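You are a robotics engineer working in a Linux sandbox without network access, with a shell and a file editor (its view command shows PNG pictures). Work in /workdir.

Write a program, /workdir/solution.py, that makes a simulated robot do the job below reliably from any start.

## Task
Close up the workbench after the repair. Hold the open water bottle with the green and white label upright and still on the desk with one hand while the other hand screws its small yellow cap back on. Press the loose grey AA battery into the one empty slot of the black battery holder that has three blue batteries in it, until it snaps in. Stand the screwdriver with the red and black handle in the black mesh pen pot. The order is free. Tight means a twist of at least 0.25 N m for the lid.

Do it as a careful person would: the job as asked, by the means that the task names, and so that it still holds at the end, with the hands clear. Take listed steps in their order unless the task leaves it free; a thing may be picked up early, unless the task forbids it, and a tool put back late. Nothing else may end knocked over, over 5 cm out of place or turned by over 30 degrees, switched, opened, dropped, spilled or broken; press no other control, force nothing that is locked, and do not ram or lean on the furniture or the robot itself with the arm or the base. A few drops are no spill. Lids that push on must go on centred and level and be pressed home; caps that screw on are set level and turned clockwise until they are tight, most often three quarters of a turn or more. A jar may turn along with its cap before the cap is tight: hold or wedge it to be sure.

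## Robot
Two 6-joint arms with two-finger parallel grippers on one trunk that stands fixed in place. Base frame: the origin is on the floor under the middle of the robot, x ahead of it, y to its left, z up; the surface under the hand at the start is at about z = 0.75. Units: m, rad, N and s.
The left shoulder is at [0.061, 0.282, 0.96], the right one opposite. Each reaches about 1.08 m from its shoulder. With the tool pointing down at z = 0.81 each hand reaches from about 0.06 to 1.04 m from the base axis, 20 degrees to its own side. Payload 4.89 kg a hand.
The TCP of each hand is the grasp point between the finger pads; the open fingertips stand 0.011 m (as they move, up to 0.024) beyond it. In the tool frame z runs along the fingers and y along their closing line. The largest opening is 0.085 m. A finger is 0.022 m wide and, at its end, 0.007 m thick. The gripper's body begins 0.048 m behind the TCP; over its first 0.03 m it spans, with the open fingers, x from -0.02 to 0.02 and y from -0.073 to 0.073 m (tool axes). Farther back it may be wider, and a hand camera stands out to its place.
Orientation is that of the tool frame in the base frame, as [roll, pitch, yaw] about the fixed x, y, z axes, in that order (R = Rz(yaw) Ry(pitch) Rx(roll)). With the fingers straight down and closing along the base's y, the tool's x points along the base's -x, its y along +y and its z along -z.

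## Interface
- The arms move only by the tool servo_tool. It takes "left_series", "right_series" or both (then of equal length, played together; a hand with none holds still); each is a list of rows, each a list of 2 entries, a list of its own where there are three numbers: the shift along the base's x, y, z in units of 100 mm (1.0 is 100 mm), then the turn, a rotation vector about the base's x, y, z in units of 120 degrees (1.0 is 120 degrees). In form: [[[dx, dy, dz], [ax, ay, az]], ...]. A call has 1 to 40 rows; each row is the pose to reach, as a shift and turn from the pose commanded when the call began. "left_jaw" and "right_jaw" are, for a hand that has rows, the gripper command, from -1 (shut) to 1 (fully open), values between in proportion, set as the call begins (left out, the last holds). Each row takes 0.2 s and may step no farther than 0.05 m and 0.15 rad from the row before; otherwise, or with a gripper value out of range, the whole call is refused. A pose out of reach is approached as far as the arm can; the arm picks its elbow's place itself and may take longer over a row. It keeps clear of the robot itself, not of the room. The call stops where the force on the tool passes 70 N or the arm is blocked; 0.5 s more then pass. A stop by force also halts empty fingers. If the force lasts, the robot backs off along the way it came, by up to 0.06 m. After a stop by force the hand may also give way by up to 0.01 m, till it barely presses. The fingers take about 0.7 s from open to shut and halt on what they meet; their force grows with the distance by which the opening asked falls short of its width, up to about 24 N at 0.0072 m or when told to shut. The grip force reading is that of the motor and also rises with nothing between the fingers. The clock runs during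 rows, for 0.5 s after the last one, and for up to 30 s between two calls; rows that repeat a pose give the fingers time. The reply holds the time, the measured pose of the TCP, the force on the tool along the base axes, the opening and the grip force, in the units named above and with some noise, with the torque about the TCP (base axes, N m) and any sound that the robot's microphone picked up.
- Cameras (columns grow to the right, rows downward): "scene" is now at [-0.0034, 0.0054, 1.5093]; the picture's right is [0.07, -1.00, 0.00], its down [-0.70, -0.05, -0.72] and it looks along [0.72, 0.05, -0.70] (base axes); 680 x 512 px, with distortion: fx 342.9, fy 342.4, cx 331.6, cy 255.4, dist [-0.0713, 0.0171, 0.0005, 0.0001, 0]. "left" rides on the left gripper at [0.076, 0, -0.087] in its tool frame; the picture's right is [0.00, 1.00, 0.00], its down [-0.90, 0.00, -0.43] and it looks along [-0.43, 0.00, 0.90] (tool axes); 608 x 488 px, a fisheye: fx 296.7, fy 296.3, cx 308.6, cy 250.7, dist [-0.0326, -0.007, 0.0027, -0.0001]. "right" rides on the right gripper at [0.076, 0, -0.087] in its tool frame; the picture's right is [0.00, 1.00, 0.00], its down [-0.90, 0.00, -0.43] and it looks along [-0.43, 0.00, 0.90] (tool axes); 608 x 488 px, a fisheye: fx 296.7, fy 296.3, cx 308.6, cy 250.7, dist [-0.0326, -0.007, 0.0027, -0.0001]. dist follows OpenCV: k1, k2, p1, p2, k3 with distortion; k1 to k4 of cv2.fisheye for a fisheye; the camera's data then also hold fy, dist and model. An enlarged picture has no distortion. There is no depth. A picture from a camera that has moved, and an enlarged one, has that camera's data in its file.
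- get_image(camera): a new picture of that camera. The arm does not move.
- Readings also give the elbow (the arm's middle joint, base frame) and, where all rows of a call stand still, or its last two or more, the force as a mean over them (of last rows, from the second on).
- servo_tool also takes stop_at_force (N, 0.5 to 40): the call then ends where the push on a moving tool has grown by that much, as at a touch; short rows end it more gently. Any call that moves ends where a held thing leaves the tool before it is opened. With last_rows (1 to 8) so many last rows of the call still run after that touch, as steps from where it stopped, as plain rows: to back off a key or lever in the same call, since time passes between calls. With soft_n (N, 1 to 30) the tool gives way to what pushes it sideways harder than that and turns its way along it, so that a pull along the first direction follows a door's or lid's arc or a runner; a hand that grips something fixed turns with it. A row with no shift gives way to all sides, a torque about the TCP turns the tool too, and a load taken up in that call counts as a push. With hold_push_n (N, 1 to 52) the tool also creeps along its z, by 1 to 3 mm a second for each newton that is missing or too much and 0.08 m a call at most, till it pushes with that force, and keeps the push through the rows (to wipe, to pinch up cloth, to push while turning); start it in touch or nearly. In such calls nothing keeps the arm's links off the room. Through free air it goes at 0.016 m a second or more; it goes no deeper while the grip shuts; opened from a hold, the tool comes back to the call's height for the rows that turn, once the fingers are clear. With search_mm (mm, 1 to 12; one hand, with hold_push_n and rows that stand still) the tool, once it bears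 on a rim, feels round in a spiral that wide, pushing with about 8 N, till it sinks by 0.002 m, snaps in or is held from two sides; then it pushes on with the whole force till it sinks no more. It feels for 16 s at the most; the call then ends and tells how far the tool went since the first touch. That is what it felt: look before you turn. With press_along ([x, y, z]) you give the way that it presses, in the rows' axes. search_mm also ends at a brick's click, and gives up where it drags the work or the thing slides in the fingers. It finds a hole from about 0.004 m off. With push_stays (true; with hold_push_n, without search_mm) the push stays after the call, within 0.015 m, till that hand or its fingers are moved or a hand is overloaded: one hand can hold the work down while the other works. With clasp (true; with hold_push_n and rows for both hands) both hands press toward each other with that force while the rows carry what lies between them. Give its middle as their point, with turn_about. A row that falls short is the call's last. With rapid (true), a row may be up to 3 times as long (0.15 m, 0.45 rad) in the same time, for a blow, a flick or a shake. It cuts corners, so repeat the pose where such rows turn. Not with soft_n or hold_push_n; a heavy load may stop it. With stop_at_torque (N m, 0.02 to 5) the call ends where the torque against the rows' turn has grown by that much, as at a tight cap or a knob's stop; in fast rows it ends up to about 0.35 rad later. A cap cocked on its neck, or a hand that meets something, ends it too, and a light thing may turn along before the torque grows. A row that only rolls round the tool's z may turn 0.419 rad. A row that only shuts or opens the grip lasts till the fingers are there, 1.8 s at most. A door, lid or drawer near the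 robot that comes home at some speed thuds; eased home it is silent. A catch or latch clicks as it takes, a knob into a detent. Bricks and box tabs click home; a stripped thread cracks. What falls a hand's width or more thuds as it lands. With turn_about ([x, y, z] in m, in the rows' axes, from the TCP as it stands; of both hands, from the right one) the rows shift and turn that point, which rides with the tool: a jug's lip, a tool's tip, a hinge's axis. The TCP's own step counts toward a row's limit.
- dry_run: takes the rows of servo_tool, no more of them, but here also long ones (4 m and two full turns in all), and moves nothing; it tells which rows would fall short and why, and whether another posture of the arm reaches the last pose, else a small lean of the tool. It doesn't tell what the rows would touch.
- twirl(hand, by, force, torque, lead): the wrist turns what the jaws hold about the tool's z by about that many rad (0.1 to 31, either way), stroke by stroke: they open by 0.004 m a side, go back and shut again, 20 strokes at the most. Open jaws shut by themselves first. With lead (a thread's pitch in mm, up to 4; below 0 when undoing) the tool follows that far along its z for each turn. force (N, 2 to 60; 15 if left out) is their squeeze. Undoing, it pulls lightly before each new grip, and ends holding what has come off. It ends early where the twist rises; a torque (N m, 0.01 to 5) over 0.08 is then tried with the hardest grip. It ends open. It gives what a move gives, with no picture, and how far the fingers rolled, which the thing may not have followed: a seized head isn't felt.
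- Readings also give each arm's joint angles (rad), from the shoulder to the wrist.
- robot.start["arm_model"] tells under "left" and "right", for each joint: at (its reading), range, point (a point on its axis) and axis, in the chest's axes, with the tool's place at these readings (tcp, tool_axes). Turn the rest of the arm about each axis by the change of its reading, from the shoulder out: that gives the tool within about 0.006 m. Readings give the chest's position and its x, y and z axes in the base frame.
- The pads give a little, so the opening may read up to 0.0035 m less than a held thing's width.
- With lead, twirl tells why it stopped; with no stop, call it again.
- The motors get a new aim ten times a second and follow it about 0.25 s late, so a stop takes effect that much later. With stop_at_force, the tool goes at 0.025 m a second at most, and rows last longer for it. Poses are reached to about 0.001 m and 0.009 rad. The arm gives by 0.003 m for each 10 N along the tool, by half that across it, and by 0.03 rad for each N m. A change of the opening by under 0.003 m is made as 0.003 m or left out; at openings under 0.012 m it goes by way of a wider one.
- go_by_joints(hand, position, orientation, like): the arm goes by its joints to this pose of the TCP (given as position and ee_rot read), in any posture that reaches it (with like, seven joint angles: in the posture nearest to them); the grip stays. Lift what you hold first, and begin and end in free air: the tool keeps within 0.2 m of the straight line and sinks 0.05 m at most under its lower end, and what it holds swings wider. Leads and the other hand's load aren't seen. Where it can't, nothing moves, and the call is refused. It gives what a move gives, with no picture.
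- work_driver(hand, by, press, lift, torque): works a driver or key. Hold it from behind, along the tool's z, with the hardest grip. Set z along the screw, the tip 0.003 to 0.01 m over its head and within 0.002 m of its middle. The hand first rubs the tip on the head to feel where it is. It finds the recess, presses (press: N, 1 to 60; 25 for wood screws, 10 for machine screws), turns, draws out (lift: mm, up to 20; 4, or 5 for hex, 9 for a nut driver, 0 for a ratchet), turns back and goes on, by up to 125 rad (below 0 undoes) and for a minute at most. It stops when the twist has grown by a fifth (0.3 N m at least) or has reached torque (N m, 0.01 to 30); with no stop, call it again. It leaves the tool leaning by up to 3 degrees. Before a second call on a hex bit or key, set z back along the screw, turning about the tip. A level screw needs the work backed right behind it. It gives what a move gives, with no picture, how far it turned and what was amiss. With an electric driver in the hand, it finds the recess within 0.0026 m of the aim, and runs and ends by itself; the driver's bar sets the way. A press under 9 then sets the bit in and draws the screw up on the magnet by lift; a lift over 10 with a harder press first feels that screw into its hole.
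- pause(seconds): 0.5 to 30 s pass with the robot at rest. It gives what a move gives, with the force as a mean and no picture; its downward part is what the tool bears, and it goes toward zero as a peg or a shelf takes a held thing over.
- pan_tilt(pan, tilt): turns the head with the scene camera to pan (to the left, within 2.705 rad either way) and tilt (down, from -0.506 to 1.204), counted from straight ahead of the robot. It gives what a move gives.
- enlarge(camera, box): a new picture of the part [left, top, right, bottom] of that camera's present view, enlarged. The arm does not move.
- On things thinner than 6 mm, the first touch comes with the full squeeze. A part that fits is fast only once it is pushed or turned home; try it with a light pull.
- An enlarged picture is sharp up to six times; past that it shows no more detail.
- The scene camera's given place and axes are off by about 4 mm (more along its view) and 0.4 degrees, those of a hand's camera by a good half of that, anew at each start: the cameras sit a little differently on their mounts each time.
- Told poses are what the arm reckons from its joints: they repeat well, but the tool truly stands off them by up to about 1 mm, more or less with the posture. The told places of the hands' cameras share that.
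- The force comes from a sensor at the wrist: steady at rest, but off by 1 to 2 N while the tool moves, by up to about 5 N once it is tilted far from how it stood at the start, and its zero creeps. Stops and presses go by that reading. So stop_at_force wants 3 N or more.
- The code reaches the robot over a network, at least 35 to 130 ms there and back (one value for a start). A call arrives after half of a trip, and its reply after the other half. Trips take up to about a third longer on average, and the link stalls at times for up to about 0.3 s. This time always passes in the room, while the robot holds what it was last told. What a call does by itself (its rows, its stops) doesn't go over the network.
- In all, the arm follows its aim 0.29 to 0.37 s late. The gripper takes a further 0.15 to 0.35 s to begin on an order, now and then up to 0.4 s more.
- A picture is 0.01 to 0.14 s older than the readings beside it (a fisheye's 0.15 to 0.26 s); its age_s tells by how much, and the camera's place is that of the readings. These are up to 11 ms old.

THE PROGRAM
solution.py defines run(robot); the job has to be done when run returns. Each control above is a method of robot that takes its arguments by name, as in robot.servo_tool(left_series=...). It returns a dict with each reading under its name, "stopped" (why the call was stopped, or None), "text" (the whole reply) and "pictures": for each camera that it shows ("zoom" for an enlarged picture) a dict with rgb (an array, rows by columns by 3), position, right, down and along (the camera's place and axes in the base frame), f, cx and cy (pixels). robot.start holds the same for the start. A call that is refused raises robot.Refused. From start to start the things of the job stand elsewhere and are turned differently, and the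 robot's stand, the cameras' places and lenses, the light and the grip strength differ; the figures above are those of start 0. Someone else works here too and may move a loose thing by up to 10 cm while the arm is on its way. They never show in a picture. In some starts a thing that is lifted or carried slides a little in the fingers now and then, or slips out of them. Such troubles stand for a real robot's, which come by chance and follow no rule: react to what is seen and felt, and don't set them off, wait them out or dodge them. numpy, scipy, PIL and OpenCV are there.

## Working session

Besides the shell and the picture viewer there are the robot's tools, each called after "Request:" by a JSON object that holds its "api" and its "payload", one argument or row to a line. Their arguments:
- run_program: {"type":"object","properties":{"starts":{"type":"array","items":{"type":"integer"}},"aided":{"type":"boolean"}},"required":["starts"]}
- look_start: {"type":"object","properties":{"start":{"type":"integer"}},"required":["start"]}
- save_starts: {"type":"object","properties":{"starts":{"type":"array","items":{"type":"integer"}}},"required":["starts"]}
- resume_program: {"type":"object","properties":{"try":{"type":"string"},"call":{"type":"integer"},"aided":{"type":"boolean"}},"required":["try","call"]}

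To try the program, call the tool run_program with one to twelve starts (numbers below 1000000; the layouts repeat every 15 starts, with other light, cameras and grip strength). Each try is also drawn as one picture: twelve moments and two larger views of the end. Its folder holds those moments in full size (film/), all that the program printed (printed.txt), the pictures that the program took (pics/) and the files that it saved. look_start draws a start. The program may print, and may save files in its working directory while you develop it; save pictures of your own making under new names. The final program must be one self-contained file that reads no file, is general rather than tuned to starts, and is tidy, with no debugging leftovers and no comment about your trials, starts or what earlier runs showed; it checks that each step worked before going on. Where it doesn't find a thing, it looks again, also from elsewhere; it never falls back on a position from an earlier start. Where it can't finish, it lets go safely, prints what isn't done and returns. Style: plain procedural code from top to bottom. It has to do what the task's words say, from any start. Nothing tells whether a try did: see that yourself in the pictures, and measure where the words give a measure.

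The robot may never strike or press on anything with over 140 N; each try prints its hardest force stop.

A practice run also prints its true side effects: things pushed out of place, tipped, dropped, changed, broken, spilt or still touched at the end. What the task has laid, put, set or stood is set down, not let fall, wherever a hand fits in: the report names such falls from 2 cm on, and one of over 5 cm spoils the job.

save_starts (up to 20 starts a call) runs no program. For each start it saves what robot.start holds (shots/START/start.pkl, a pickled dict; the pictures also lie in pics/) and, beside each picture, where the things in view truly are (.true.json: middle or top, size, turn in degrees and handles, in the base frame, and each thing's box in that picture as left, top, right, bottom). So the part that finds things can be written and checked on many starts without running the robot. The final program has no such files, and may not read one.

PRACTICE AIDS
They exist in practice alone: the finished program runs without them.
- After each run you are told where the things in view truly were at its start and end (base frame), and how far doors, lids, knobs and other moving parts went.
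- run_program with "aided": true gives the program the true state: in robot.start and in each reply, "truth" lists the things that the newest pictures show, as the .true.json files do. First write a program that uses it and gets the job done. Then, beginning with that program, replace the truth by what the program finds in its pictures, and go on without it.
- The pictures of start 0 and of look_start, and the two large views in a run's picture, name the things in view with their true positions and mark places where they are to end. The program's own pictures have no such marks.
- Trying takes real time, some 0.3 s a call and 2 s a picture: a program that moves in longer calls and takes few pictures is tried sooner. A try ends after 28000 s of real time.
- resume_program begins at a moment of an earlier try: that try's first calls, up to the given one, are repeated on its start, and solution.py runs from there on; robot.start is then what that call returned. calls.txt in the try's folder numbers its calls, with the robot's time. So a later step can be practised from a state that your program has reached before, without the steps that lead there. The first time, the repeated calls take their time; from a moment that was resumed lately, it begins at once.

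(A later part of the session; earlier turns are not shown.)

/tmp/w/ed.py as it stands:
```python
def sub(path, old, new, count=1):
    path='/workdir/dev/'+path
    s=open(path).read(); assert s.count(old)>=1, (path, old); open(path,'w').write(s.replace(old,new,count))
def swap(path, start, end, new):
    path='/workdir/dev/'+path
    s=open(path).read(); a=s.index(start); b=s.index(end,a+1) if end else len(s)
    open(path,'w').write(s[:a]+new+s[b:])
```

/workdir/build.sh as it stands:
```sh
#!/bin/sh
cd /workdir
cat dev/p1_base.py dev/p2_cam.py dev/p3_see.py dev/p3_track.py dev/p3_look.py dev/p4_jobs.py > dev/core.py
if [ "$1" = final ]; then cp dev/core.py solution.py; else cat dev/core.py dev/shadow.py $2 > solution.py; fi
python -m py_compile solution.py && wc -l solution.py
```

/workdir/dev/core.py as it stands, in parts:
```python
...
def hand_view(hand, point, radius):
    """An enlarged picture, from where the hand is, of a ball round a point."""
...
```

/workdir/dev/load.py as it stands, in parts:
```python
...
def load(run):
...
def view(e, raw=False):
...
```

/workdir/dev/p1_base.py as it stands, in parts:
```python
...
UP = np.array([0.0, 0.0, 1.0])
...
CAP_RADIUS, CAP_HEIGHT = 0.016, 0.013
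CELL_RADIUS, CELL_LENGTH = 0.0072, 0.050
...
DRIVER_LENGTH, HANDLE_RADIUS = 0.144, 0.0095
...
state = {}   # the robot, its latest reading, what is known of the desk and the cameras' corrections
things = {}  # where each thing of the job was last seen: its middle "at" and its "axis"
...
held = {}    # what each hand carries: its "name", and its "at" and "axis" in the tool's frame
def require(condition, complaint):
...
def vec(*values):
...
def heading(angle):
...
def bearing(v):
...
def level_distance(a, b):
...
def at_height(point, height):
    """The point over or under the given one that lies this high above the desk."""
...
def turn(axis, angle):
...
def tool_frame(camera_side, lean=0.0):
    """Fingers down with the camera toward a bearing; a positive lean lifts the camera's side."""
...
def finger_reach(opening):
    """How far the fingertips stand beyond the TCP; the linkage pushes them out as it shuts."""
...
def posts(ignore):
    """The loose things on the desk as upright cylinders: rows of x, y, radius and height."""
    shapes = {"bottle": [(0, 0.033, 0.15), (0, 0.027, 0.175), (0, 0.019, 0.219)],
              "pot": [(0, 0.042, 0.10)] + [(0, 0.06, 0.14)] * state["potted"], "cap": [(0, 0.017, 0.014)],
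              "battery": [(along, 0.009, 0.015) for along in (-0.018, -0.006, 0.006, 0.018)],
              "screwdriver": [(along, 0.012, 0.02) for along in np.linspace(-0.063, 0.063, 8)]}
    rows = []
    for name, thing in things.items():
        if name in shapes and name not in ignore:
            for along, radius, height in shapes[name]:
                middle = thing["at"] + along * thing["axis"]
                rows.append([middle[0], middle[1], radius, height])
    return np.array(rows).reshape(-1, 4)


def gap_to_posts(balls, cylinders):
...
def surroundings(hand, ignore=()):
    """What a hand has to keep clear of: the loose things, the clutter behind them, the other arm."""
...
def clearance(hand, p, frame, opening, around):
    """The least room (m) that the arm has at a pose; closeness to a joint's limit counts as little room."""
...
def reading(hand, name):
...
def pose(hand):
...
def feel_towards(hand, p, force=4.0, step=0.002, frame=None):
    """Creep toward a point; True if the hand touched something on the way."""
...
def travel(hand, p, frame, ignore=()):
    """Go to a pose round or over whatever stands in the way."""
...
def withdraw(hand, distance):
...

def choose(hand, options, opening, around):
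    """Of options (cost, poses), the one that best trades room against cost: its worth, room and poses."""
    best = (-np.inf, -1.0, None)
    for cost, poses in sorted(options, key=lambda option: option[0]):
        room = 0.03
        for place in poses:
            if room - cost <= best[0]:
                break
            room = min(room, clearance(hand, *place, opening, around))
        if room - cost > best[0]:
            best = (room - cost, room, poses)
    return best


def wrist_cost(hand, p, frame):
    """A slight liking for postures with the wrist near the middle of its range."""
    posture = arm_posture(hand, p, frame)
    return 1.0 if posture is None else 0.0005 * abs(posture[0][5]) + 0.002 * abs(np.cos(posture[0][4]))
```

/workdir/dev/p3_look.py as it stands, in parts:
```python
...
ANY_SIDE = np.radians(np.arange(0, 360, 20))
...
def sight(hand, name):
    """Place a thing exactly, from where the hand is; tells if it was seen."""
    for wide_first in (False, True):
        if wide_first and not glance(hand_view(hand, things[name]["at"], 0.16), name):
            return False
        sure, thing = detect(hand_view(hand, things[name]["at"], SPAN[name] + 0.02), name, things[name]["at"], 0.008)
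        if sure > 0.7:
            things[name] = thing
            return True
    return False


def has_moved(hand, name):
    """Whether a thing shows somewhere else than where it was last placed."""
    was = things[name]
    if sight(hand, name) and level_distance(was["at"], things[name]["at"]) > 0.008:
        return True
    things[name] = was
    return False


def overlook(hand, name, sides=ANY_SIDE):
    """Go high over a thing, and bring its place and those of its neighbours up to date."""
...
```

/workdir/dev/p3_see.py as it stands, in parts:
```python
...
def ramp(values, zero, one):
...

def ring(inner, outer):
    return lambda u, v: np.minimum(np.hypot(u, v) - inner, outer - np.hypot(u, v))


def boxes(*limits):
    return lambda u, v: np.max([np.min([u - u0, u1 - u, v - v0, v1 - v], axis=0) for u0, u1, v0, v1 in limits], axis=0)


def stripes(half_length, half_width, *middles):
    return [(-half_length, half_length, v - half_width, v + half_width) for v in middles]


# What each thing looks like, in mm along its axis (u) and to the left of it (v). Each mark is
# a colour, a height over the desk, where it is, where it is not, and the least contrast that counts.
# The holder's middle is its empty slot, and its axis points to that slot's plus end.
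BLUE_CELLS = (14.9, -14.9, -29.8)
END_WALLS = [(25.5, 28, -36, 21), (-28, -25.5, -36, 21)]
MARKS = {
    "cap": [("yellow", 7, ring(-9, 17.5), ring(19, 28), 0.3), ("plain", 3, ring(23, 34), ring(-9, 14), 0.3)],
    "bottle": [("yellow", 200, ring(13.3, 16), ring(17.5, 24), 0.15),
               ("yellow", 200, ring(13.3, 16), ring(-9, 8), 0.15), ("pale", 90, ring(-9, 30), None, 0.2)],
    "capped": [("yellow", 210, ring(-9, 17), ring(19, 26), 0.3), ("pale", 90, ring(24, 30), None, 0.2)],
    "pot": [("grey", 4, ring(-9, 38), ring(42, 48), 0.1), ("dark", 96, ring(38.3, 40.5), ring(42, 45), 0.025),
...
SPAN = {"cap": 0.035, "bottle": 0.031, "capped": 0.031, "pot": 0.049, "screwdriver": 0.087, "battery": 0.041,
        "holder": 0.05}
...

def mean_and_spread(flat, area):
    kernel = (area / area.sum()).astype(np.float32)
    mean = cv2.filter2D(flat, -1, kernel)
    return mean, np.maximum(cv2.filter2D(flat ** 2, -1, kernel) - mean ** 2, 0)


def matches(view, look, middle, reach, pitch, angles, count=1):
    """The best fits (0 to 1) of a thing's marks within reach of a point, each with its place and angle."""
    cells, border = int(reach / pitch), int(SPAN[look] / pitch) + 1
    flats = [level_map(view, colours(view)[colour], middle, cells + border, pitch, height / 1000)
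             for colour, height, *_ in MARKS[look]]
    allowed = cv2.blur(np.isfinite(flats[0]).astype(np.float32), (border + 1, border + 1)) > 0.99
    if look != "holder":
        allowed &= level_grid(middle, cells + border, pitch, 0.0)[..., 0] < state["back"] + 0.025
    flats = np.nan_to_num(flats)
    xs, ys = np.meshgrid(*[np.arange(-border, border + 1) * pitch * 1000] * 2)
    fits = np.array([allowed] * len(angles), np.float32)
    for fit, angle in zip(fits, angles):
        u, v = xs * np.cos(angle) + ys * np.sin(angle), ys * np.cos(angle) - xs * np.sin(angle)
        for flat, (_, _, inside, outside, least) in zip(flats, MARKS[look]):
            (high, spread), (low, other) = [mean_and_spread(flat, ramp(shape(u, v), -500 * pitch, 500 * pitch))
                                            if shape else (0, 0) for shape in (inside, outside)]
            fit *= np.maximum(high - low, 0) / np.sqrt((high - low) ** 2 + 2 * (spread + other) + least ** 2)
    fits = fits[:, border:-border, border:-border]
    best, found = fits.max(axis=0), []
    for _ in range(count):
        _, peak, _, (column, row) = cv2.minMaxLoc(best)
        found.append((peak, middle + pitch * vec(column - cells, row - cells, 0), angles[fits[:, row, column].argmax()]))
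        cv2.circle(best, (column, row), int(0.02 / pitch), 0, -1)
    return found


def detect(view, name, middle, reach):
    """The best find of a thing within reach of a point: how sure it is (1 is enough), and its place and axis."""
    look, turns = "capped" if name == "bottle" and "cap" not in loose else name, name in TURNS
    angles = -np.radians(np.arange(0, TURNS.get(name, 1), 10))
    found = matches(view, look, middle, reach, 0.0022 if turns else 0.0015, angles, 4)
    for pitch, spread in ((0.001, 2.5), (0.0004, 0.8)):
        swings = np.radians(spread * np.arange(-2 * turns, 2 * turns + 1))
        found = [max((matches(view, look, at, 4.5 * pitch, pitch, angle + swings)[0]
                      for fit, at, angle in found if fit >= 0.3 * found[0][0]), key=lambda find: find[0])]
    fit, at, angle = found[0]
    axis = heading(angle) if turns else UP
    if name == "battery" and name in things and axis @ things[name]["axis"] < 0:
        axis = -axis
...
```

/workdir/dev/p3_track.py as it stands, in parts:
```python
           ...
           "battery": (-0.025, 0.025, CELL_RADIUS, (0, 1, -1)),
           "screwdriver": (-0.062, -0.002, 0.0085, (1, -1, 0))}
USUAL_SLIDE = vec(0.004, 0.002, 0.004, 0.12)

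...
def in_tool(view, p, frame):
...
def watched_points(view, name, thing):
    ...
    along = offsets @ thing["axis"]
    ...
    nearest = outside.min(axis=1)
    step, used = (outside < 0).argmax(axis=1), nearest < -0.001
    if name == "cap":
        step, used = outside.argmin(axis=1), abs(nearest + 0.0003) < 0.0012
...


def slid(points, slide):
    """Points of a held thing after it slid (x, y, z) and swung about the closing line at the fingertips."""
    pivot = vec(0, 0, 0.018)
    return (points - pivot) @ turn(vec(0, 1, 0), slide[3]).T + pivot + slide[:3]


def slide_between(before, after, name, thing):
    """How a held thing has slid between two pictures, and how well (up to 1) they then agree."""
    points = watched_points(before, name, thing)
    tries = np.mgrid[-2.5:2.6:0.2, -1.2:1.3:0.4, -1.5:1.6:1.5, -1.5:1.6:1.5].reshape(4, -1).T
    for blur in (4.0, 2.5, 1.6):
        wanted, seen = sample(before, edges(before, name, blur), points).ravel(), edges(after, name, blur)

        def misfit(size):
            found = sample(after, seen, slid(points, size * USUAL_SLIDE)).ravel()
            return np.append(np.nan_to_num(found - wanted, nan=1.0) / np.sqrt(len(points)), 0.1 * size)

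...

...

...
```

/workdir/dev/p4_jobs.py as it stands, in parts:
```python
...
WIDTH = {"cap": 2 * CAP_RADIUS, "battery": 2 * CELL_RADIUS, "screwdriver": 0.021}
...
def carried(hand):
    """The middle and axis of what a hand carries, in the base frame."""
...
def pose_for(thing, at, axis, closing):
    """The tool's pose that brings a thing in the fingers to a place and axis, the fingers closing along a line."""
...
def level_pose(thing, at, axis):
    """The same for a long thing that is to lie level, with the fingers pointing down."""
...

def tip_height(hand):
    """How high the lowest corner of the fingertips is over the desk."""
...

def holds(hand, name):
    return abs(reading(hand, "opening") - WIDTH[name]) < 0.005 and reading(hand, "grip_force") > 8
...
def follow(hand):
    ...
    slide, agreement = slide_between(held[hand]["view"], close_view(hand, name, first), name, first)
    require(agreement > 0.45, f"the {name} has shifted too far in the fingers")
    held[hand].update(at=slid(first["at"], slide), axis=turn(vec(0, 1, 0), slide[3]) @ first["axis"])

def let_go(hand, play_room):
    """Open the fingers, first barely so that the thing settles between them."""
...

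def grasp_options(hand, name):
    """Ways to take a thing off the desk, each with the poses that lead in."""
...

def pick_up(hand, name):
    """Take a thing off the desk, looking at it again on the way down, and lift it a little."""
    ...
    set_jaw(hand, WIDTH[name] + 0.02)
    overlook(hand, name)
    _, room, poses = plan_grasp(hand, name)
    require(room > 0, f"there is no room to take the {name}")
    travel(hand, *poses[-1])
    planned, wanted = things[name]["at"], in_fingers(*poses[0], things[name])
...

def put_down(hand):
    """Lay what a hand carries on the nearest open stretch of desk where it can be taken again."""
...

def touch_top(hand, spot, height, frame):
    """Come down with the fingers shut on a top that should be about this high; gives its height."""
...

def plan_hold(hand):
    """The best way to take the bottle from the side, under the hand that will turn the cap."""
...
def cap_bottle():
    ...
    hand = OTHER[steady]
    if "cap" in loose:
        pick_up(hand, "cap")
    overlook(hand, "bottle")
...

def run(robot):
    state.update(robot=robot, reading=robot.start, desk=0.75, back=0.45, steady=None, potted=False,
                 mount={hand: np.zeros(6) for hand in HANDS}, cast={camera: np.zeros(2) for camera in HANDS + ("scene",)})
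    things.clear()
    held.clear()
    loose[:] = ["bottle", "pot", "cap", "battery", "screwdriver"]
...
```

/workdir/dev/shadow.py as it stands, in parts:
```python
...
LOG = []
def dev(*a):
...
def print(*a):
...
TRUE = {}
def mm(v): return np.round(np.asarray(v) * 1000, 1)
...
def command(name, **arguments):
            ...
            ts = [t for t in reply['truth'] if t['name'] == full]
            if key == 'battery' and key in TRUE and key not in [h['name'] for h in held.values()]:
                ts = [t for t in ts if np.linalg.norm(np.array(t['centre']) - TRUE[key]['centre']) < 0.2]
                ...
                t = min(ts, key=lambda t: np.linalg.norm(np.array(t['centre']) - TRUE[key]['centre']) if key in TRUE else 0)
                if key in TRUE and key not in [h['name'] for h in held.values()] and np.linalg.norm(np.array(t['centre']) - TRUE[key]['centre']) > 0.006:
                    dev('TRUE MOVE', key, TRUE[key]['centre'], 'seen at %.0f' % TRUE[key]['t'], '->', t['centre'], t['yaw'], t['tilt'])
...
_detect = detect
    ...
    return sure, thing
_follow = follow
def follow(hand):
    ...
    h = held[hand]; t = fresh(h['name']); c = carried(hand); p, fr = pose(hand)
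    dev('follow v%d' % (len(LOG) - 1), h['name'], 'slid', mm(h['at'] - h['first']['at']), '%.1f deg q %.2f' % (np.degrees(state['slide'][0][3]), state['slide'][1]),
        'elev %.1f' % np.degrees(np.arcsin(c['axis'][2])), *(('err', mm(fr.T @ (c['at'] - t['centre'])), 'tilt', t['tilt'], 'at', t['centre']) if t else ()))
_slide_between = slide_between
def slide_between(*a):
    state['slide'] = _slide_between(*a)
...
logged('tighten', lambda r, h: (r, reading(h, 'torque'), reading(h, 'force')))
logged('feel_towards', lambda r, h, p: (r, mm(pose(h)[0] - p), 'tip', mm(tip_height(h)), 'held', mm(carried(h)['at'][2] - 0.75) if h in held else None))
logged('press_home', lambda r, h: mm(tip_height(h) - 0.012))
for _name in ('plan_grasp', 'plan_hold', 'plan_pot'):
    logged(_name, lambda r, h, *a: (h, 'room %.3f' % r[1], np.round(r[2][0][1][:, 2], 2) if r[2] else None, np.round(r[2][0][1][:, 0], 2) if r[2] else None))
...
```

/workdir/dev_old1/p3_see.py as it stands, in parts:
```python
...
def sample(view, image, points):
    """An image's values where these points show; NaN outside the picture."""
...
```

View /tmp/w/a.png

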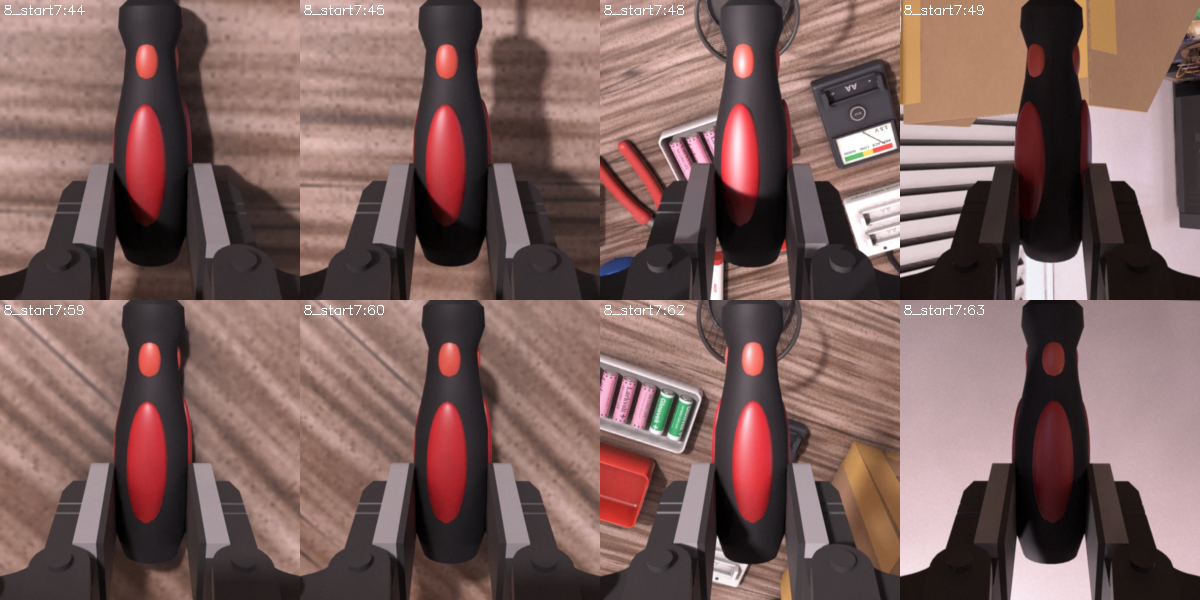

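```bash
cd /workdir && python - <<'EOF'
import sys; sys.path.insert(0,'/tmp/w')
from ed import *
# tracker with roll
sub('p3_track.py','USUAL_SLIDE = vec(0.004, 0.002, 0.004, 0.12)','USUAL_SLIDE = vec(0.004, 0.004, 0.12, 0.3)  # along x, along z, swing, roll about its own axis')
swap('p3_track.py','def slid(','def slide_between','''def slid(points, slide):
    """Points of a held thing after it slid along the pads and swung about the closing line at the fingertips."""
    pivot = vec(0, 0, 0.018)
    return (points - pivot) @ turn(vec(0, 1, 0), slide[2]).T + pivot + vec(slide[0], 0, slide[1])


''')
sub('p3_track.py','tries = np.mgrid[-2.5:2.6:0.2, -1.2:1.3:0.4, -1.5:1.6:1.5, -1.5:1.6:1.5]','tries = np.mgrid[-2.5:2.6:0.2, -1.5:1.6:1.5, -1.5:1.6:1.5, -2:2.1:0.5]')
sub('p3_track.py','''            found = sample(after, seen, slid(points, size * USUAL_SLIDE)).ravel()
''','''            rolled = thing["at"] + (points - thing["at"]) @ turn(thing["axis"], size[3] * USUAL_SLIDE[3]).T
            found = sample(after, seen, slid(rolled, size * USUAL_SLIDE)).ravel()
''')
sub('p4_jobs.py','axis=turn(vec(0, 1, 0), slide[3]) @ first["axis"])','axis=turn(vec(0, 1, 0), slide[2]) @ first["axis"])')
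sub('shadow.py',"'%.1f deg q %.2f' % (np.degrees(state['slide'][0][3]), state['slide'][1])","'%.1f deg roll %.0f q %.2f' % (*np.degrees(state['slide'][0][2:]), state['slide'][1])")
# shapes and looks
swap('p3_see.py','def ring(','def stripes','''def ring(inner, outer):
    return lambda u, v, slant: np.minimum(np.hypot(u, v) - inner, outer - np.hypot(u, v))


def boxes(*limits):
    return lambda u, v, slant: np.max([np.min([u - u0, u1 - u, v - v0, v1 - v], axis=0)
                                       for u0, u1, v0, v1 in limits], axis=0)


def round_wheel(inner, outer):
    """A band between two distances from the outline that the cap has on its side, seen at a slant."""
    def shape(u, v, slant):
        w = np.linspace(-16, 16, 17)[:, None, None]
        out = np.maximum(abs(u - slant[0] * w) - 6.5, np.hypot(v - slant[1] * w, w) - 16).min(axis=0)
        return np.minimum(out - inner, outer - out)
    return shape


''')
sub('p3_see.py','''# The holder's middle is its empty slot, and its axis points to that slot's plus end.
''','''# The holder's middle is its empty slot, and its axis points to that slot's plus end.
# The "wheel" is the cap on its side, and the "hollow" is what the cap shows when it is upside down.
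''')
sub('p3_see.py','''    "bottle": [("yellow", 200''','''    "wheel": [("yellow", 16, round_wheel(-30, 0), round_wheel(2, 11), 0.3),
              ("plain", 16, round_wheel(6, 16), round_wheel(-30, -2), 0.3)],
    "hollow": [("dark", 13, ring(10.5, 13), ring(14, 15.4), 0.03)],
    "bottle": [("yellow", 200''')
swap('p3_see.py','SPAN = ','def mean_and_spread','''SPAN = {"cap": 0.035, "wheel": 0.04, "hollow": 0.016, "bottle": 0.031, "capped": 0.031, "pot": 0.049,
        "screwdriver": 0.087, "battery": 0.041, "holder": 0.05}
TURNS = {"wheel": 180, "screwdriver": 360, "battery": 180, "holder": 360}
LEAST_FIT = {"cap": 0.55, "wheel": 0.55, "hollow": 0.2, "bottle": 0.15, "capped": 0.35, "pot": 0.22,
             "screwdriver": 0.25, "battery": 0.25, "holder": 0.19}
MIDDLE_HEIGHT = {"cap": CAP_HEIGHT / 2, "wheel": CAP_RADIUS, "bottle": 0.2, "capped": 0.2, "pot": 0.05,
                 "screwdriver": HANDLE_RADIUS, "battery": CELL_RADIUS, "holder": 0.01}


''')
sub('p3_see.py','''        for flat, (_, _, inside, outside, least) in zip(flats, MARKS[look]):
            (high, spread), (low, other) = [mean_and_spread(flat, ramp(shape(u, v), -500 * pitch, 500 * pitch))
''','''        slant = turn(UP, -angle) @ (view["eye"] - middle) / (view["eye"] - middle)[2]
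        for flat, (_, _, inside, outside, least) in zip(flats, MARKS[look]):
            (high, spread), (low, other) = [mean_and_spread(flat, ramp(shape(u, v, slant), -500 * pitch, 500 * pitch))
''')
swap('p3_see.py','def detect(',None,'''def look_of(name, axis):
    """The marks by which a thing that lies with this axis is known."""
    if name == "cap" and abs(axis[2]) < 0.5:
        return "wheel"
    return "capped" if name == "bottle" and "cap" not in loose else name


def detect(view, name, middle, reach, look=None):
    """The best find of a thing within reach of a point: how sure it is (1 is enough), and its place and axis."""
    if look is None:
        looks = sorted({look_of(name, axis) for axis in (UP, heading(0.0))})
        return max((detect(view, name, middle, reach, look) for look in looks), key=lambda find: find[0])
    turns, angles = look in TURNS, -np.radians(np.arange(0, TURNS.get(look, 1), 10))
    found = matches(view, look, middle, reach, 0.0022 if turns else 0.0015, angles, 4)
    if look == "wheel":
        found = matches(view, look, found[0][1], 0.008, 0.0015, angles)
    for pitch, spread in ((0.001, 2.5), (0.0004, 0.8)):
        swings = np.radians(spread * np.arange(-2 * turns, 2 * turns + 1))
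        found = [max((matches(view, look, at, 4.5 * pitch, pitch, angle + swings)[0]
                      for fit, at, angle in found if fit >= 0.3 * found[0][0]), key=lambda find: find[0])]
    fit, at, angle = found[0]
    axis = heading(angle) if turns else UP
    if name in ("cap", "battery") and name in things and axis @ things[name]["axis"] < 0:
        axis = -axis
    return fit / LEAST_FIT[look], {"at": at_height(at, MIDDLE_HEIGHT[look]), "axis": axis}
''')
sub('p3_look.py','''        sure, thing = detect(hand_view(hand, things[name]["at"], SPAN[name] + 0.02), name, things[name]["at"], 0.008)
''','''        at, look = things[name]["at"], look_of(name, things[name]["axis"])
        sure, thing = detect(hand_view(hand, at, SPAN[look] + 0.02), name, at, 0.008, look)
''')
sub('p3_look.py','''def has_moved(''','''def shows_hollow(hand):
    """Whether the cap, lying flat under the hand, has its open side up."""
    at = things["cap"]["at"]
    return matches(hand_view(hand, at, 0.04), "hollow", at, 0.005, 0.0004, [0.0])[0][0] > LEAST_FIT["hollow"]


def has_moved(''')
swap('p1_base.py','def choose(','def wrist_cost','''def choose(hand, options, opening, around):
    """Of options (cost, poses), the one that best trades room against cost: its worth, room and poses."""
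    best = (-np.inf, -1.0, None)
    for cost, poses in sorted(options, key=lambda option: option[0]):
        room, worth = 0.03, 0.03 - cost
        for place in poses:
            if worth <= best[0]:
                break
            room = min(room, clearance(hand, *place, opening, around))
            worth = room - cost - (room <= 0)
        if worth > best[0]:
            best = (worth, room, poses)
    return best


''')
swap('p4_jobs.py','def tip_height(','def holds(','''def tip_height(p, frame, opening):
    """How high the lowest corner of the fingertips is over the desk."""
    corner = 0.011 * abs(frame[2, 0]) + (opening / 2 + 0.007) * abs(frame[2, 1])
    return p[2] + finger_reach(opening) * frame[2, 2] - corner - state["desk"]


def tips(hand):
    return tip_height(*pose(hand), reading(hand, "opening"))


''')
s=open('/workdir/dev/p4_jobs.py').read().replace('tip_height(hand)','tips(hand)'); open('/workdir/dev/p4_jobs.py','w').write(s)
s=open('/workdir/dev/shadow.py').read().replace('tip_height(h)','tips(h)'); open('/workdir/dev/shadow.py','w').write(s)
swap('p4_jobs.py','def grasp_options(','def pick_up(','''def grasp_ways(name, axis):
    """Ways to come at a thing that lies with this axis, the best first: the camera's side, lean, roll and cost."""
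    if name == "battery":
        return [(bearing(sign * axis), lean, 0.0, 0.008 * (sign > 0 or lean > 0) + 0.0003 * abs(lean))
                for sign in (-1, 1) for lean in (0, -12, 12, 30, 40, 50, 60)]
    if name == "screwdriver":
        ways = [(bearing(axis), lean, 0.0004 * abs(40 - lean)) for lean in (40, 50, 30, 15, 0)]
        ways += [(bearing(-axis), lean, 0.0004 * (45 + lean)) for lean in (-25, -15, 0)]
        return [(side, lean, roll, cost + 0.08 * abs(roll)) for side, lean, cost in ways for roll in (0.0, 0.2, -0.2)]
    if axis[2] > 0.5:
        return [(side, lean, 0.0, 0.0005 * abs(lean)) for side in ANY_SIDE for lean in (0, 10, -10, 20, -20, 30)]
    sides = ANY_SIDE if axis[2] < -0.5 else [bearing(-axis), bearing(axis)]
    return [(side, lean, 0.0, 0.02 * (lean != 50) + 0.02 * max(heading(side) @ axis, 0))
            for side in sides for lean in (50, 0, 25, -20)]


def grasp_poses(name, thing, side, lean, roll):
    """The pose that takes a thing with the fingertips just off the desk, and the poses that lead in."""
    frame = turn(heading(side), roll) @ tool_frame(side, np.radians(lean))
    point = thing["at"] - 0.050 * thing["axis"] * (name == "screwdriver")
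    if name == "cap":
        point = point + frame[:, 0] * frame[2, 0] * (0.008 if abs(thing["axis"][2]) > 0.5 else -0.008)
    p = point - frame[:, 2] * (0.0025 + tip_height(point, frame, WIDTH[name]) / frame[2, 2])
    return [(p - frame[:, 2] * back, frame) for back in (0.0, 0.04, 0.08)]


def plan_grasp(hand, name):
    """The best grasp; a thing that lies right at the clutter has itself shown that there is room there."""
    around, options = surroundings(hand, ignore=[name]), []
    around["back"] = max(around["back"], things[name]["at"][0] + 0.05)
    for *way, cost in grasp_ways(name, things[name]["axis"]):
        poses = grasp_poses(name, things[name], *way)
        options.append((cost + wrist_cost(hand, *poses[0]), poses))
    return choose(hand, options, WIDTH[name] + 0.02, around)


''')
sub('p4_jobs.py','''    overlook(hand, name)
    _, room, poses = plan_grasp(hand, name)''','''    overlook(hand, name)
    if look_of(name, things[name]["axis"]) == "cap":
        things[name]["axis"] = -UP if shows_hollow(hand) else UP
    _, room, poses = plan_grasp(hand, name)''')
swap('p4_jobs.py','def put_down(','def touch_top(','''def plan_rest(hand):
    """The best way to lay what a hand carries on open desk, so that it can well be taken again; the cap top up."""
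    name, here = held[hand]["name"], carried(hand)["at"]
    around, options = surroundings(hand), []
    spots = [spot for spot in state["bare"] if gap_to_posts(np.array([[*spot, 0.0]]), around["posts"]) > 0.05]
    for spot in sorted(spots, key=lambda spot: level_distance(spot, here))[:40]:
        for way in map(heading, np.radians(np.arange(0, 360, 45))):
            for axis in (UP, way, -UP) if name == "cap" else (way,):
                at = at_height(spot, MIDDLE_HEIGHT[look_of(name, axis)])
                p, frame = level_pose(held[hand], at, way) if axis is way else pose_for(held[hand], at, axis, way)
                if frame[2, 2] < -0.3:
                    again = grasp_poses(name, {"at": at, "axis": axis}, *grasp_ways(name, axis)[0][:3])
                    poses = [(p, frame), *again[::2], (p - 0.05 * frame[:, 2], frame), (p + 0.04 * UP, frame)]
                    cost = 0.02 * (1 - axis[2] + level_distance(spot, here)) - 0.001 * frame[:, 1] @ pose(hand)[1][:, 1]
                    options.append((cost + wrist_cost(hand, p, frame), poses))
    return choose(hand, options, WIDTH[name] + 0.02, around)


def put_down(hand):
    name = held[hand]["name"]
    _, room, poses = plan_rest(hand)
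    require(room > 0, f"there is no room to put the {name} down")
    travel(hand, *poses[-1])
    touched = feel_towards(hand, poses[0][0] - 0.015 * UP)
    laid = carried(hand)
    if not touched or pose(hand)[0][2] - poses[0][0][2] > 0.012:
        state["bare"] = [spot for spot in state["bare"] if level_distance(spot, laid["at"]) > 0.1]
        require(False, "the desk was not felt where it should be")
    axis = np.round(laid["axis"][2]) * UP if abs(laid["axis"][2]) > 0.7 else heading(bearing(laid["axis"]))
    things[name] = {"at": at_height(laid["at"], MIDDLE_HEIGHT[look_of(name, axis)]), "axis": axis}
    let_go(hand, 0.016)
    withdraw(hand, 0.05)


''')
sub('p4_jobs.py','''def plan_hold(hand):''','''def take_cap(hand):
    """Take the cap top up; one that lies otherwise is first rolled over on the desk, a quarter turn at a time."""
    for _ in range(6):
        pick_up(hand, "cap")
        if carried(hand)["axis"][2] > 0.9:
            return
        put_down(hand)
    require(False, "the cap would not lie top up")


def plan_hold(hand):''')
sub('p4_jobs.py','''    if "cap" in loose:
        pick_up(hand, "cap")''','''    if "cap" in loose:
        take_cap(hand)''')
sub('p1_base.py','"cap": [(0, 0.017, 0.014)]','"cap": [(0, 0.017, 0.025)]')
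# shadow
swap('shadow.py','def detect(','_follow = follow','''def detect(view, name, middle, reach, look=None):
    sure, thing = _detect(view, name, middle, reach, look)
    if look is None: return sure, thing
    e = LOG[view['n']]; t = e['true'].get(name)
    e['finds'].append(dict(name=name, look=look, middle=middle, reach=reach, sure=sure, **thing))
    if reach < 0.2 and sure > 0 or sure > 0.9:
        err = mm((thing['at'] - t['centre'])[:2]) if t else None
        ang = (np.degrees(bearing(thing['axis'])) - t['yaw'] + 180 * (name == 'screwdriver') + 180) % 360 - 180 if t and look in TURNS else 0
        dev('find v%d' % view['n'], view['camera'][0], look, 'reach %.3f sure %.2f' % (reach, sure), 'err', err, '%.1f' % ang, *(('tilt', t['tilt']) if t and name == 'cap' else ()))
    return sure, thing
_matches = matches
def matches(view, look, *a):
    found = _matches(view, look, *a)
    if look == 'hollow': dev('hollow v%d %.2f' % (view['n'], found[0][0]), 'tilt', TRUE['cap']['tilt'])
    return found
''')
swap('shadow.py',"            if key == 'battery' and key in TRUE and","                if key in TRUE and key not in",'''            hand = [h for h in held if held[h]['name'] == key]
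            was = carried(hand[0])['at'] if hand else np.array(TRUE[key]['centre']) if key in TRUE else None
            if key == 'battery':
                ts = [t for t in ts if (t['centre'][2] < 0.7585 and t['centre'][1] > -0.3) or was is not None and np.linalg.norm(np.array(t['centre']) - was) < 0.013]
            if ts:
                t = min(ts, key=lambda t: np.linalg.norm(np.array(t['centre']) - was) if was is not None else 0)
''')
sub('shadow.py','''def run(robot):
    try:''','''def run(robot):
    for camera in ('left', 'right', 'scene'):
        if camera not in (robot.start.get('pictures') or {}):
            robot.start['pictures'] = dict(robot.start.get('pictures') or {}, **robot.get_image(camera=camera)['pictures'])
    try:''')
sub('shadow.py',"('plan_grasp', 'plan_hold', 'plan_pot')","('plan_grasp', 'plan_hold', 'plan_pot', 'plan_rest')")
EOF
./build.sh; cat > dev/t_track.py <<'EOF'
import sys; sys.path.insert(0,'/workdir/dev')
from load import *
for run in sys.argv[1:]:
    L=load(run); first=None
    for e in L:
        if e['tag']!='close_view': continue
        cam=e['view']['camera']; v=C.in_tool(view(e),*e['poses'][cam])
        if 'grip' in e['callers']: first=v; continue
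        h=e['held'][cam]; s,q=C.slide_between(first,v,h['name'],h['first'])
        p,fr=e['poses'][cam]; at=p+fr@C.slid(h['first']['at'],s)
        ts=[t for t in e['truth'] if np.linalg.norm(np.array(t['centre'])-at)<0.012]
        ax=fr@C.turn(C.vec(0,1,0),s[2])@h['first']['axis']
        print(run,e['n'],h['name'],np.round(s[:2]*1000,1),np.round(np.degrees(s[2:]),1),'q %.2f'%q,'err',[(np.round(fr.T@(at-t['centre'])*1000,1),t['tilt']) for t in ts][:1],'elev %.0f'%np.degrees(np.arcsin(ax[2])))
EOF
python dev/t_track.py 018_start7 018_start9 | sed 's/array//'; cat > /tmp/w/h1.py <<'EOF'
import sys; sys.path.insert(0,'/workdir/dev')
from load import *
for run in ('018_start0','018_start2','018_start7'):
    L=load(run); out=[]
    for e in L:
        for f in e['finds']:
            if f['name']=='cap' and f['sure']>1.2 and len(out)<14:
                v=view(e); h=C.matches(v,'hollow',f['at'],0.005,0.0004,[0.0])[0]
                w=C.detect(v,'cap',f['at'],0.008,'wheel')[0]
                out.append('%d:%s t%d h%.2f c%.2f w%.2f'%(e['n'],e['tag'][:1],e['true']['cap']['tilt'],h[0],f['sure'],w))
    print(run,' | '.join(out))
EOF
python /tmp/w/h1.py
```

```text
1543 solution.py
018_start7 14 cap [0.1 0. ] [-0.6  0.1] q 0.98 err [(([ 0.3, -0.2,  0.3]), 0)] elev 90
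018_start7 21 cap [ 0.1 -4.4] [-0.3 -0. ] q 0.90 err [(([ 0. ,  0.1, -0.6]), 1)] elev 90
018_start7 22 cap [-0.1 -4.2] [-0.7 -0.1] q 0.86 err [(([-0.2, -0. ,  0.4]), 0)] elev 89
018_start7 23 cap [-0.3 -3.9] [-2.   0.3] q 0.81 err [(([-0.3, -0.5,  0.3]), 0)] elev 88
018_start7 29 battery [-0.1  0.1] [0.1 0.1] q 0.99 err [(([-0., -0., -0.]), 1)] elev 0
018_start7 34 battery [0.4 0.9] [ 0.2 -2.5] q 0.99 err [(([-0.5,  0.2, -0.2]), 15)] elev -0
018_start7 37 battery [0.2 1.1] [-0.  -2.5] q 0.93 err [(([-0. ,  0.4, -0.8]), 16)] elev -0
018_start7 39 battery [0.3 1.1] [ 0.1 -2.4] q 0.92 err [(([-0.7,  0.1, -0.1]), 15)] elev -0
018_start7 40 battery [0.2 1.2] [-0.  -2.5] q 0.94 err [(([-0.1,  0.5,  0.2]), 15)] elev -0
018_start7 45 screwdriver [0.  0.1] [0.1 0.1] q 0.99 err [(([-1.9,  0.1, -1. ]), 0)] elev 0
018_start7 48 screwdriver [-0.4  0.5] [-2.3 -9.7] q 0.46 err [(([-2.5,  0.2,  1. ]), 19)] elev -17
018_start7 49 screwdriver [0.3 1.2] [ -0.1 -37.3] q 0.29 err [(([-1.8, -0.4, -1.6]), 78)] elev -76
018_start7 60 screwdriver [ 0. -0.] [ 0.1 -0.1] q 0.99 err [(([-2.8, -0.2, -0.9]), 0)] elev -0
018_start7 62 screwdriver [ 0.1 -0.1] [-1. 12.] q 0.49 err [(([-3.1, -0.6, -1.5]), 20)] elev -16
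018_start7 63 screwdriver [ 0.6 -0.5] [ 1.  13.2] q 0.61 err [(([-1.5, -0.4, -3.5]), 79)] elev -76
018_start9 14 cap [ 0.1 -0.1] [ 0.1 -0.2] q 0.98 err [(([0.6, 0.2, 0.5]), 0)] elev 90
018_start9 20 cap [-0.2 -6.1] [-2.  -1.1] q 0.81 err [(([ 1. , -0.4,  0.9]), 1)] elev 88
018_start9 21 cap [-0.1 -6.3] [-1.5 -1.5] q 0.81 err [(([ 0.7, -0.4,  0.4]), 2)] elev 90
018_start9 22 cap [-0.4 -6. ] [-1.9  0.6] q 0.78 err [(([0.8, 0.3, 0.7]), 0)] elev 89
018_start9 28 battery [ 0. -0.] [-0.1 -0. ] q 0.99 err [(([ 0.1, -0.5,  0.1]), 2)] elev 0
018_start9 39 screwdriver [ 0. -0.] [ 0.1 -0. ] q 0.99 err [(([-4.1,  0.3, -1.5]), 0)] elev 0
018_start9 41 screwdriver [ 0.1 -0.1] [0.3 0. ] q 0.96 err [(([-3.9, -0.4, -1.9]), 15)] elev -14
018_start9 42 screwdriver [ 0.1 -0.1] [0.6 0.1] q 0.93 err [(([-3.7, -0.3, -1.1]), 78)] elev -77
018_start9 50 battery [ 0. -0.] [0. 0.] q 0.99 err [(([ 0.2, -0.4, -0.4]), 3)] elev -0
018_start9 53 battery [-0.1  0.1] [-0.1 -0.1] q 0.82 err [(([0.1, 0.2, 0.3]), 3)] elev -0
018_start9 55 battery [-0.5  0.2] [-0.4  7.1] q 0.82 err [(([-1. , -0.4,  1.4]), 10)] elev 0
018_start9 56 battery [-0.4  0.1] [-0.4  7.1] q 0.82 err [(([-0.3,  0.1,  1. ]), 10)] elev 0
018_start0 5:l t0 h0.00 c1.56 w1.37 | 6:l t0 h0.00 c1.57 w1.28 | 9:l t0 h0.00 c1.60 w1.64 | 10:l t0 h0.00 c1.59 w1.41 | 11:s t0 h0.00 c1.54 w1.47 | 12:s t0 h0.06 c1.57 w1.52 | 15:l t180 h0.84 c1.59 w1.60 | 16:l t180 h0.89 c1.62 w1.43 | 17:l t180 h0.90 c1.65 w1.42 | 20:l t180 h0.79 c1.61 w1.62 | 22:l t180 h0.85 c1.51 w1.46 | 38:l t180 h0.72 c1.64 w1.59 | 45:l t180 h0.75 c1.60 w1.38 | 46:s t180 h0.76 c1.58 w1.52
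018_start2 5:l t0 h0.00 c1.56 w1.36 | 6:l t0 h0.00 c1.58 w1.30 | 9:l t0 h0.00 c1.60 w1.64 | 10:l t0 h0.00 c1.60 w1.40 | 11:s t0 h0.00 c1.56 w1.54 | 12:s t0 h0.00 c1.52 w1.53
018_start7 5:l t0 h0.00 c1.47 w1.41 | 6:l t0 h0.00 c1.49 w1.36 | 9:l t0 h0.00 c1.61 w1.62 | 10:l t0 h0.00 c1.57 w1.41 | 11:s t0 h0.00 c1.55 w1.49 | 12:s t0 h0.10 c1.58 w1.53
```

```bash
cd /workdir && python - <<'EOF'
import sys; sys.path.insert(0,'/tmp/w')
from ed import *
sub('p3_see.py','round_wheel(-30, 0), round_wheel(2, 11), 0.3','round_wheel(-30, 0), round_wheel(1.5, 5), 0.3')
sub('p3_see.py','"wheel": 0.55, "hollow": 0.2','"wheel": 0.65, "hollow": 0.35')
sub('p3_track.py','(-0.062, -0.002, 0.0085,','(-0.062, -0.002, 0.0098,')
sub('p3_track.py','nearest < -0.001\n','nearest < (-0.004 if name == "screwdriver" else -0.001)\n')
EOF
./build.sh; python /tmp/w/h1.py; python dev/t_track.py 018_start7 018_start9 018_start2 018_start0 | sed 's/array//' | grep screwd
```

```text
1543 solution.py
018_start0 5:l t0 h0.00 c1.56 w0.91 | 6:l t0 h0.00 c1.57 w0.84 | 9:l t0 h0.00 c1.60 w1.33 | 10:l t0 h0.00 c1.59 w0.97 | 11:s t0 h0.00 c1.54 w1.10 | 12:s t0 h0.06 c1.57 w1.24 | 15:l t180 h0.84 c1.59 w1.31 | 16:l t180 h0.89 c1.62 w0.99 | 17:l t180 h0.90 c1.65 w0.98 | 20:l t180 h0.79 c1.61 w1.26 | 22:l t180 h0.85 c1.51 w1.09 | 38:l t180 h0.72 c1.64 w1.19 | 45:l t180 h0.75 c1.60 w0.95 | 46:s t180 h0.76 c1.58 w1.14
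018_start2 5:l t0 h0.00 c1.56 w0.90 | 6:l t0 h0.00 c1.58 w0.86 | 9:l t0 h0.00 c1.60 w1.33 | 10:l t0 h0.00 c1.60 w0.96 | 11:s t0 h0.00 c1.56 w1.27 | 12:s t0 h0.00 c1.52 w1.28
018_start7 5:l t0 h0.00 c1.47 w1.00 | 6:l t0 h0.00 c1.49 w0.94 | 9:l t0 h0.00 c1.61 w1.30 | 10:l t0 h0.00 c1.57 w1.00 | 11:s t0 h0.00 c1.55 w1.11 | 12:s t0 h0.10 c1.58 w1.26
018_start7 45 screwdriver [-0.   0.1] [-0.  0.] q 0.99 err [(([-1.9,  0.1, -0.9]), 0)] elev -0
018_start7 48 screwdriver [-1.  1.] [-3.6 -7.8] q 0.55 err [(([-3.5,  0.2,  2.6]), 19)] elev -18
018_start7 49 screwdriver [-1.2  2.4] [ -3.9 -32.2] q 0.42 err [(([-4.3, -0.4,  2.8]), 78)] elev -80
018_start7 60 screwdriver [ 0.1 -0.1] [ 0.2 -0.1] q 1.00 err [(([-2.7, -0.2, -1.1]), 0)] elev 0
018_start7 62 screwdriver [ 0.8 -0.9] [1.  8.8] q 0.58 err [(([-1.9, -0.6, -4. ]), 20)] elev -14
018_start7 63 screwdriver [ 1.9 -1.7] [4.6 9.9] q 0.68 err [(([ 0.6, -0.4, -7.7]), 79)] elev -73
018_start9 39 screwdriver [ 0. -0.] [ 0.1 -0. ] q 0.99 err [(([-4. ,  0.3, -1.5]), 0)] elev 0
018_start9 41 screwdriver [ 0.1 -0.1] [0.6 0. ] q 0.96 err [(([-3.7, -0.4, -2.2]), 15)] elev -14
018_start9 42 screwdriver [ 0.1 -0. ] [0.1 0. ] q 0.94 err [(([-3.9, -0.3, -0.7]), 78)] elev -78
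018_start2 39 screwdriver [ 0. -0.] [-0. -0.] q 0.99 err [(([-0.3, -0. ,  0.2]), 0)] elev -0
018_start2 41 screwdriver [ 0.2 -0.2] [-0.3 -0.1] q 0.96 err [(([-0.2,  0.2, -0.4]), 40)] elev -41
018_start2 42 screwdriver [-0.3  0.5] [ 0.6 -0.7] q 0.95 err [(([-0.8, -0.7, -0.2]), 83)] elev -77
018_start0 37 screwdriver [ 0. -0.] [-0.1 -0. ] q 1.00 err [(([-2.3, -1.9, -1.9]), 0)] elev -0
018_start0 39 screwdriver [-0.  -0.1] [-0.1 -0.5] q 0.91 err [(([-1.6, -1.3, -2.4]), 40)] elev -40
018_start0 40 screwdriver [-0.4  0.6] [ 0.7 -1.3] q 0.85 err [(([-1.7, -1.4, -2. ]), 78)] elev -77
```

```bash
cd /workdir && python - <<'EOF'
import sys; sys.path.insert(0,'/tmp/w')
from ed import *
sub('p3_track.py','(-0.062, -0.002, 0.0098,','(-0.062, -0.002, 0.009,')
sub('p3_track.py','nearest < (-0.004 if name == "screwdriver" else -0.001)\n','nearest < -0.001\n')
sub('p3_track.py','for blur in (4.0, 2.5, 1.6):','for blur in (6.0, 4.0) if name == "screwdriver" else (4.0, 2.5, 1.6):')
EOF
./build.sh; python dev/t_track.py 018_start7 018_start9 018_start2 018_start0 | sed 's/array//' | grep screwd
```

```text
1543 solution.py
018_start7 45 screwdriver [ 0.1 -0. ] [0.6 0.1] q 0.99 err [(([-1.7,  0.1, -1.5]), 0)] elev 1
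018_start7 48 screwdriver [ 0.4 -0.4] [ 0.7 -8.4] q 0.71 err [(([-1. ,  0.2, -2.4]), 19)] elev -14
018_start7 49 screwdriver [-1.2  2.9] [ -4.3 -33.3] q 0.47 err [(([-4.5, -0.4,  3.6]), 78)] elev -80
018_start7 60 screwdriver [ 0. -0.] [ 0.1 -0.1] q 1.00 err [(([-2.8, -0.2, -0.9]), 0)] elev -0
018_start7 62 screwdriver [ 0.1 -0.3] [-1.9  9.1] q 0.77 err [(([-3.3, -0.6, -1. ]), 20)] elev -17
018_start7 63 screwdriver [-0.2  0.1] [-2.5 11.3] q 0.83 err [(([-3.3, -0.4,  0. ]), 79)] elev -80
018_start9 39 screwdriver [ 0.1 -0. ] [0.2 0. ] q 1.00 err [(([-4. ,  0.3, -1.6]), 0)] elev 0
018_start9 41 screwdriver [ 0.3 -0.3] [0.4 0.2] q 0.98 err [(([-3.7, -0.4, -2.2]), 15)] elev -14
018_start9 42 screwdriver [ 0.4 -0.3] [1.6 0.4] q 0.93 err [(([-3.2, -0.3, -2.2]), 78)] elev -76
018_start2 39 screwdriver [ 0.1 -0.1] [-0.2 -0. ] q 1.00 err [(([-0.4, -0. ,  0.3]), 0)] elev -0
018_start2 41 screwdriver [ 0.3 -0.4] [-0.5 -0.3] q 0.94 err [(([-0.2,  0.2, -0.5]), 40)] elev -41
018_start2 42 screwdriver [-0.5  0.8] [ 1.  -0.9] q 0.95 err [(([-0.7, -0.7, -0.2]), 83)] elev -77
018_start0 37 screwdriver [0. 0.] [-0. -0.] q 0.99 err [(([-2.3, -1.9, -1.9]), 0)] elev -0
018_start0 39 screwdriver [-0.1 -0.2] [ 0.3 -0.7] q 0.95 err [(([-1.4, -1.3, -2.7]), 40)] elev -40
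018_start0 40 screwdriver [-0.7  1.1] [ 0.8 -2.5] q 0.84 err [(([-1.9, -1.4, -1.6]), 78)] elev -77
```

```bash
cd /workdir && sed -i 's/require(agreement > 0.45/require(agreement > 0.4/' dev/p4_jobs.py && ./build.sh && grep -E " 1(0[4-9]|1[0-9])\.[0-9] s" runs/018_start0/calls.txt
```

```text
1543 solution.py
40 104.0 s servo_tool
41 104.1 s enlarge
42 107.7 s servo_tool
43 109.3 s servo_tool
44 111.3 s servo_tool
45 117.1 s servo_tool
46 119.5 s servo_tool
47 119.5 s enlarge
```

Request:
{"api": "resume_program", "payload": {
  "try": "018_start0",
  "call": 43,
  "aided": true
}}

```text
start 0: the program ran to its end; ended at 618 s after 223 calls; force stops 0; side effects: none; picture: runs/019_start0/film.png
truly, at the start (base frame, m): water bottle middle [0.572, 0.132, 0.856], turned -77.0 degrees; spare holder's second slot middle [0.922, 0.373, 0.76], turned 122.0 degrees; cross-head screwdriver middle [0.52, -0.352, 0.759], turned 107.0 degrees; pen pot middle [0.589, -0.075, 0.799], turned -18.0 degrees; jumper wire middle [0.715, 0.491, 0.83]; jumper wire middle [0.707, 0.507, 0.833]; near flywheel middle [0.725, 0.574, 0.9], turned to -0.0 degrees (shut 0.0, open 360.0); adapter cord middle [0.655, 0.234, 0.752]; AA battery middle [0.57, 0.23, 0.757], turned -90.0 degrees; lid middle [0.51, -0.01, 0.756], turned -90.0 degrees; target box middle [0.783, -0.12, 0.851], turned -90.0 degrees; hot glue stick middle [0.768, 0.312, 0.763], turned -16.0 degrees; hot glue stick middle [0.771, 0.323, 0.763], turned -16.0 degrees; hot glue stick middle [0.774, 0.335, 0.763], turned -16.0 degrees; jumper wire middle [0.746, 0.39, 0.762]; opened glue stick pack middle [0.775, 0.349, 0.76], turned -106.0 degrees
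truly, at the end (base frame, m): water bottle middle [0.572, 0.132, 0.856], turned -76.0 degrees; cross-head screwdriver middle [0.594, -0.074, 0.815], turned 40.0 degrees; pen pot middle [0.589, -0.074, 0.799], turned -18.0 degrees; lid middle [0.572, 0.132, 0.96], turned -14.0 degrees; near flywheel middle [0.725, 0.574, 0.9], turned to -0.0 degrees (shut 0.0, open 360.0); jumper wire middle [0.707, 0.507, 0.833]; jumper wire middle [0.715, 0.491, 0.83]
truly, parts that move: near flywheel turns from 0 (shut) to 360 (open) degrees: -0 at the start, -0 to -0 on the way, -0 at the end; test button slides from 0 (shut) to 2 (open) mm: -0 at the start, -0 to -0 on the way, -0 at the end; tester needle turns from 0 (shut) to 84 (open) degrees: 0 at the start, 0 to 0 on the way, 0 at the end; far flywheel turns from 0 (shut) to 360 (open) degrees: -0 at the start, -0 to -0 on the way, -0 at the end; launcher turret turns from 0 (shut) to 30 (open) degrees: 0 at the start, 0 to 0 on the way, 0 at the end; tape measure lock slides from 0 (shut) to 8 (open) mm: 0 at the start, 0 to 0 on the way, 0 at the end; tape measure hook slides from 0 (shut) to 58 (open) mm: -0 at the start, -0 to -0 on the way, -0 at the end
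```

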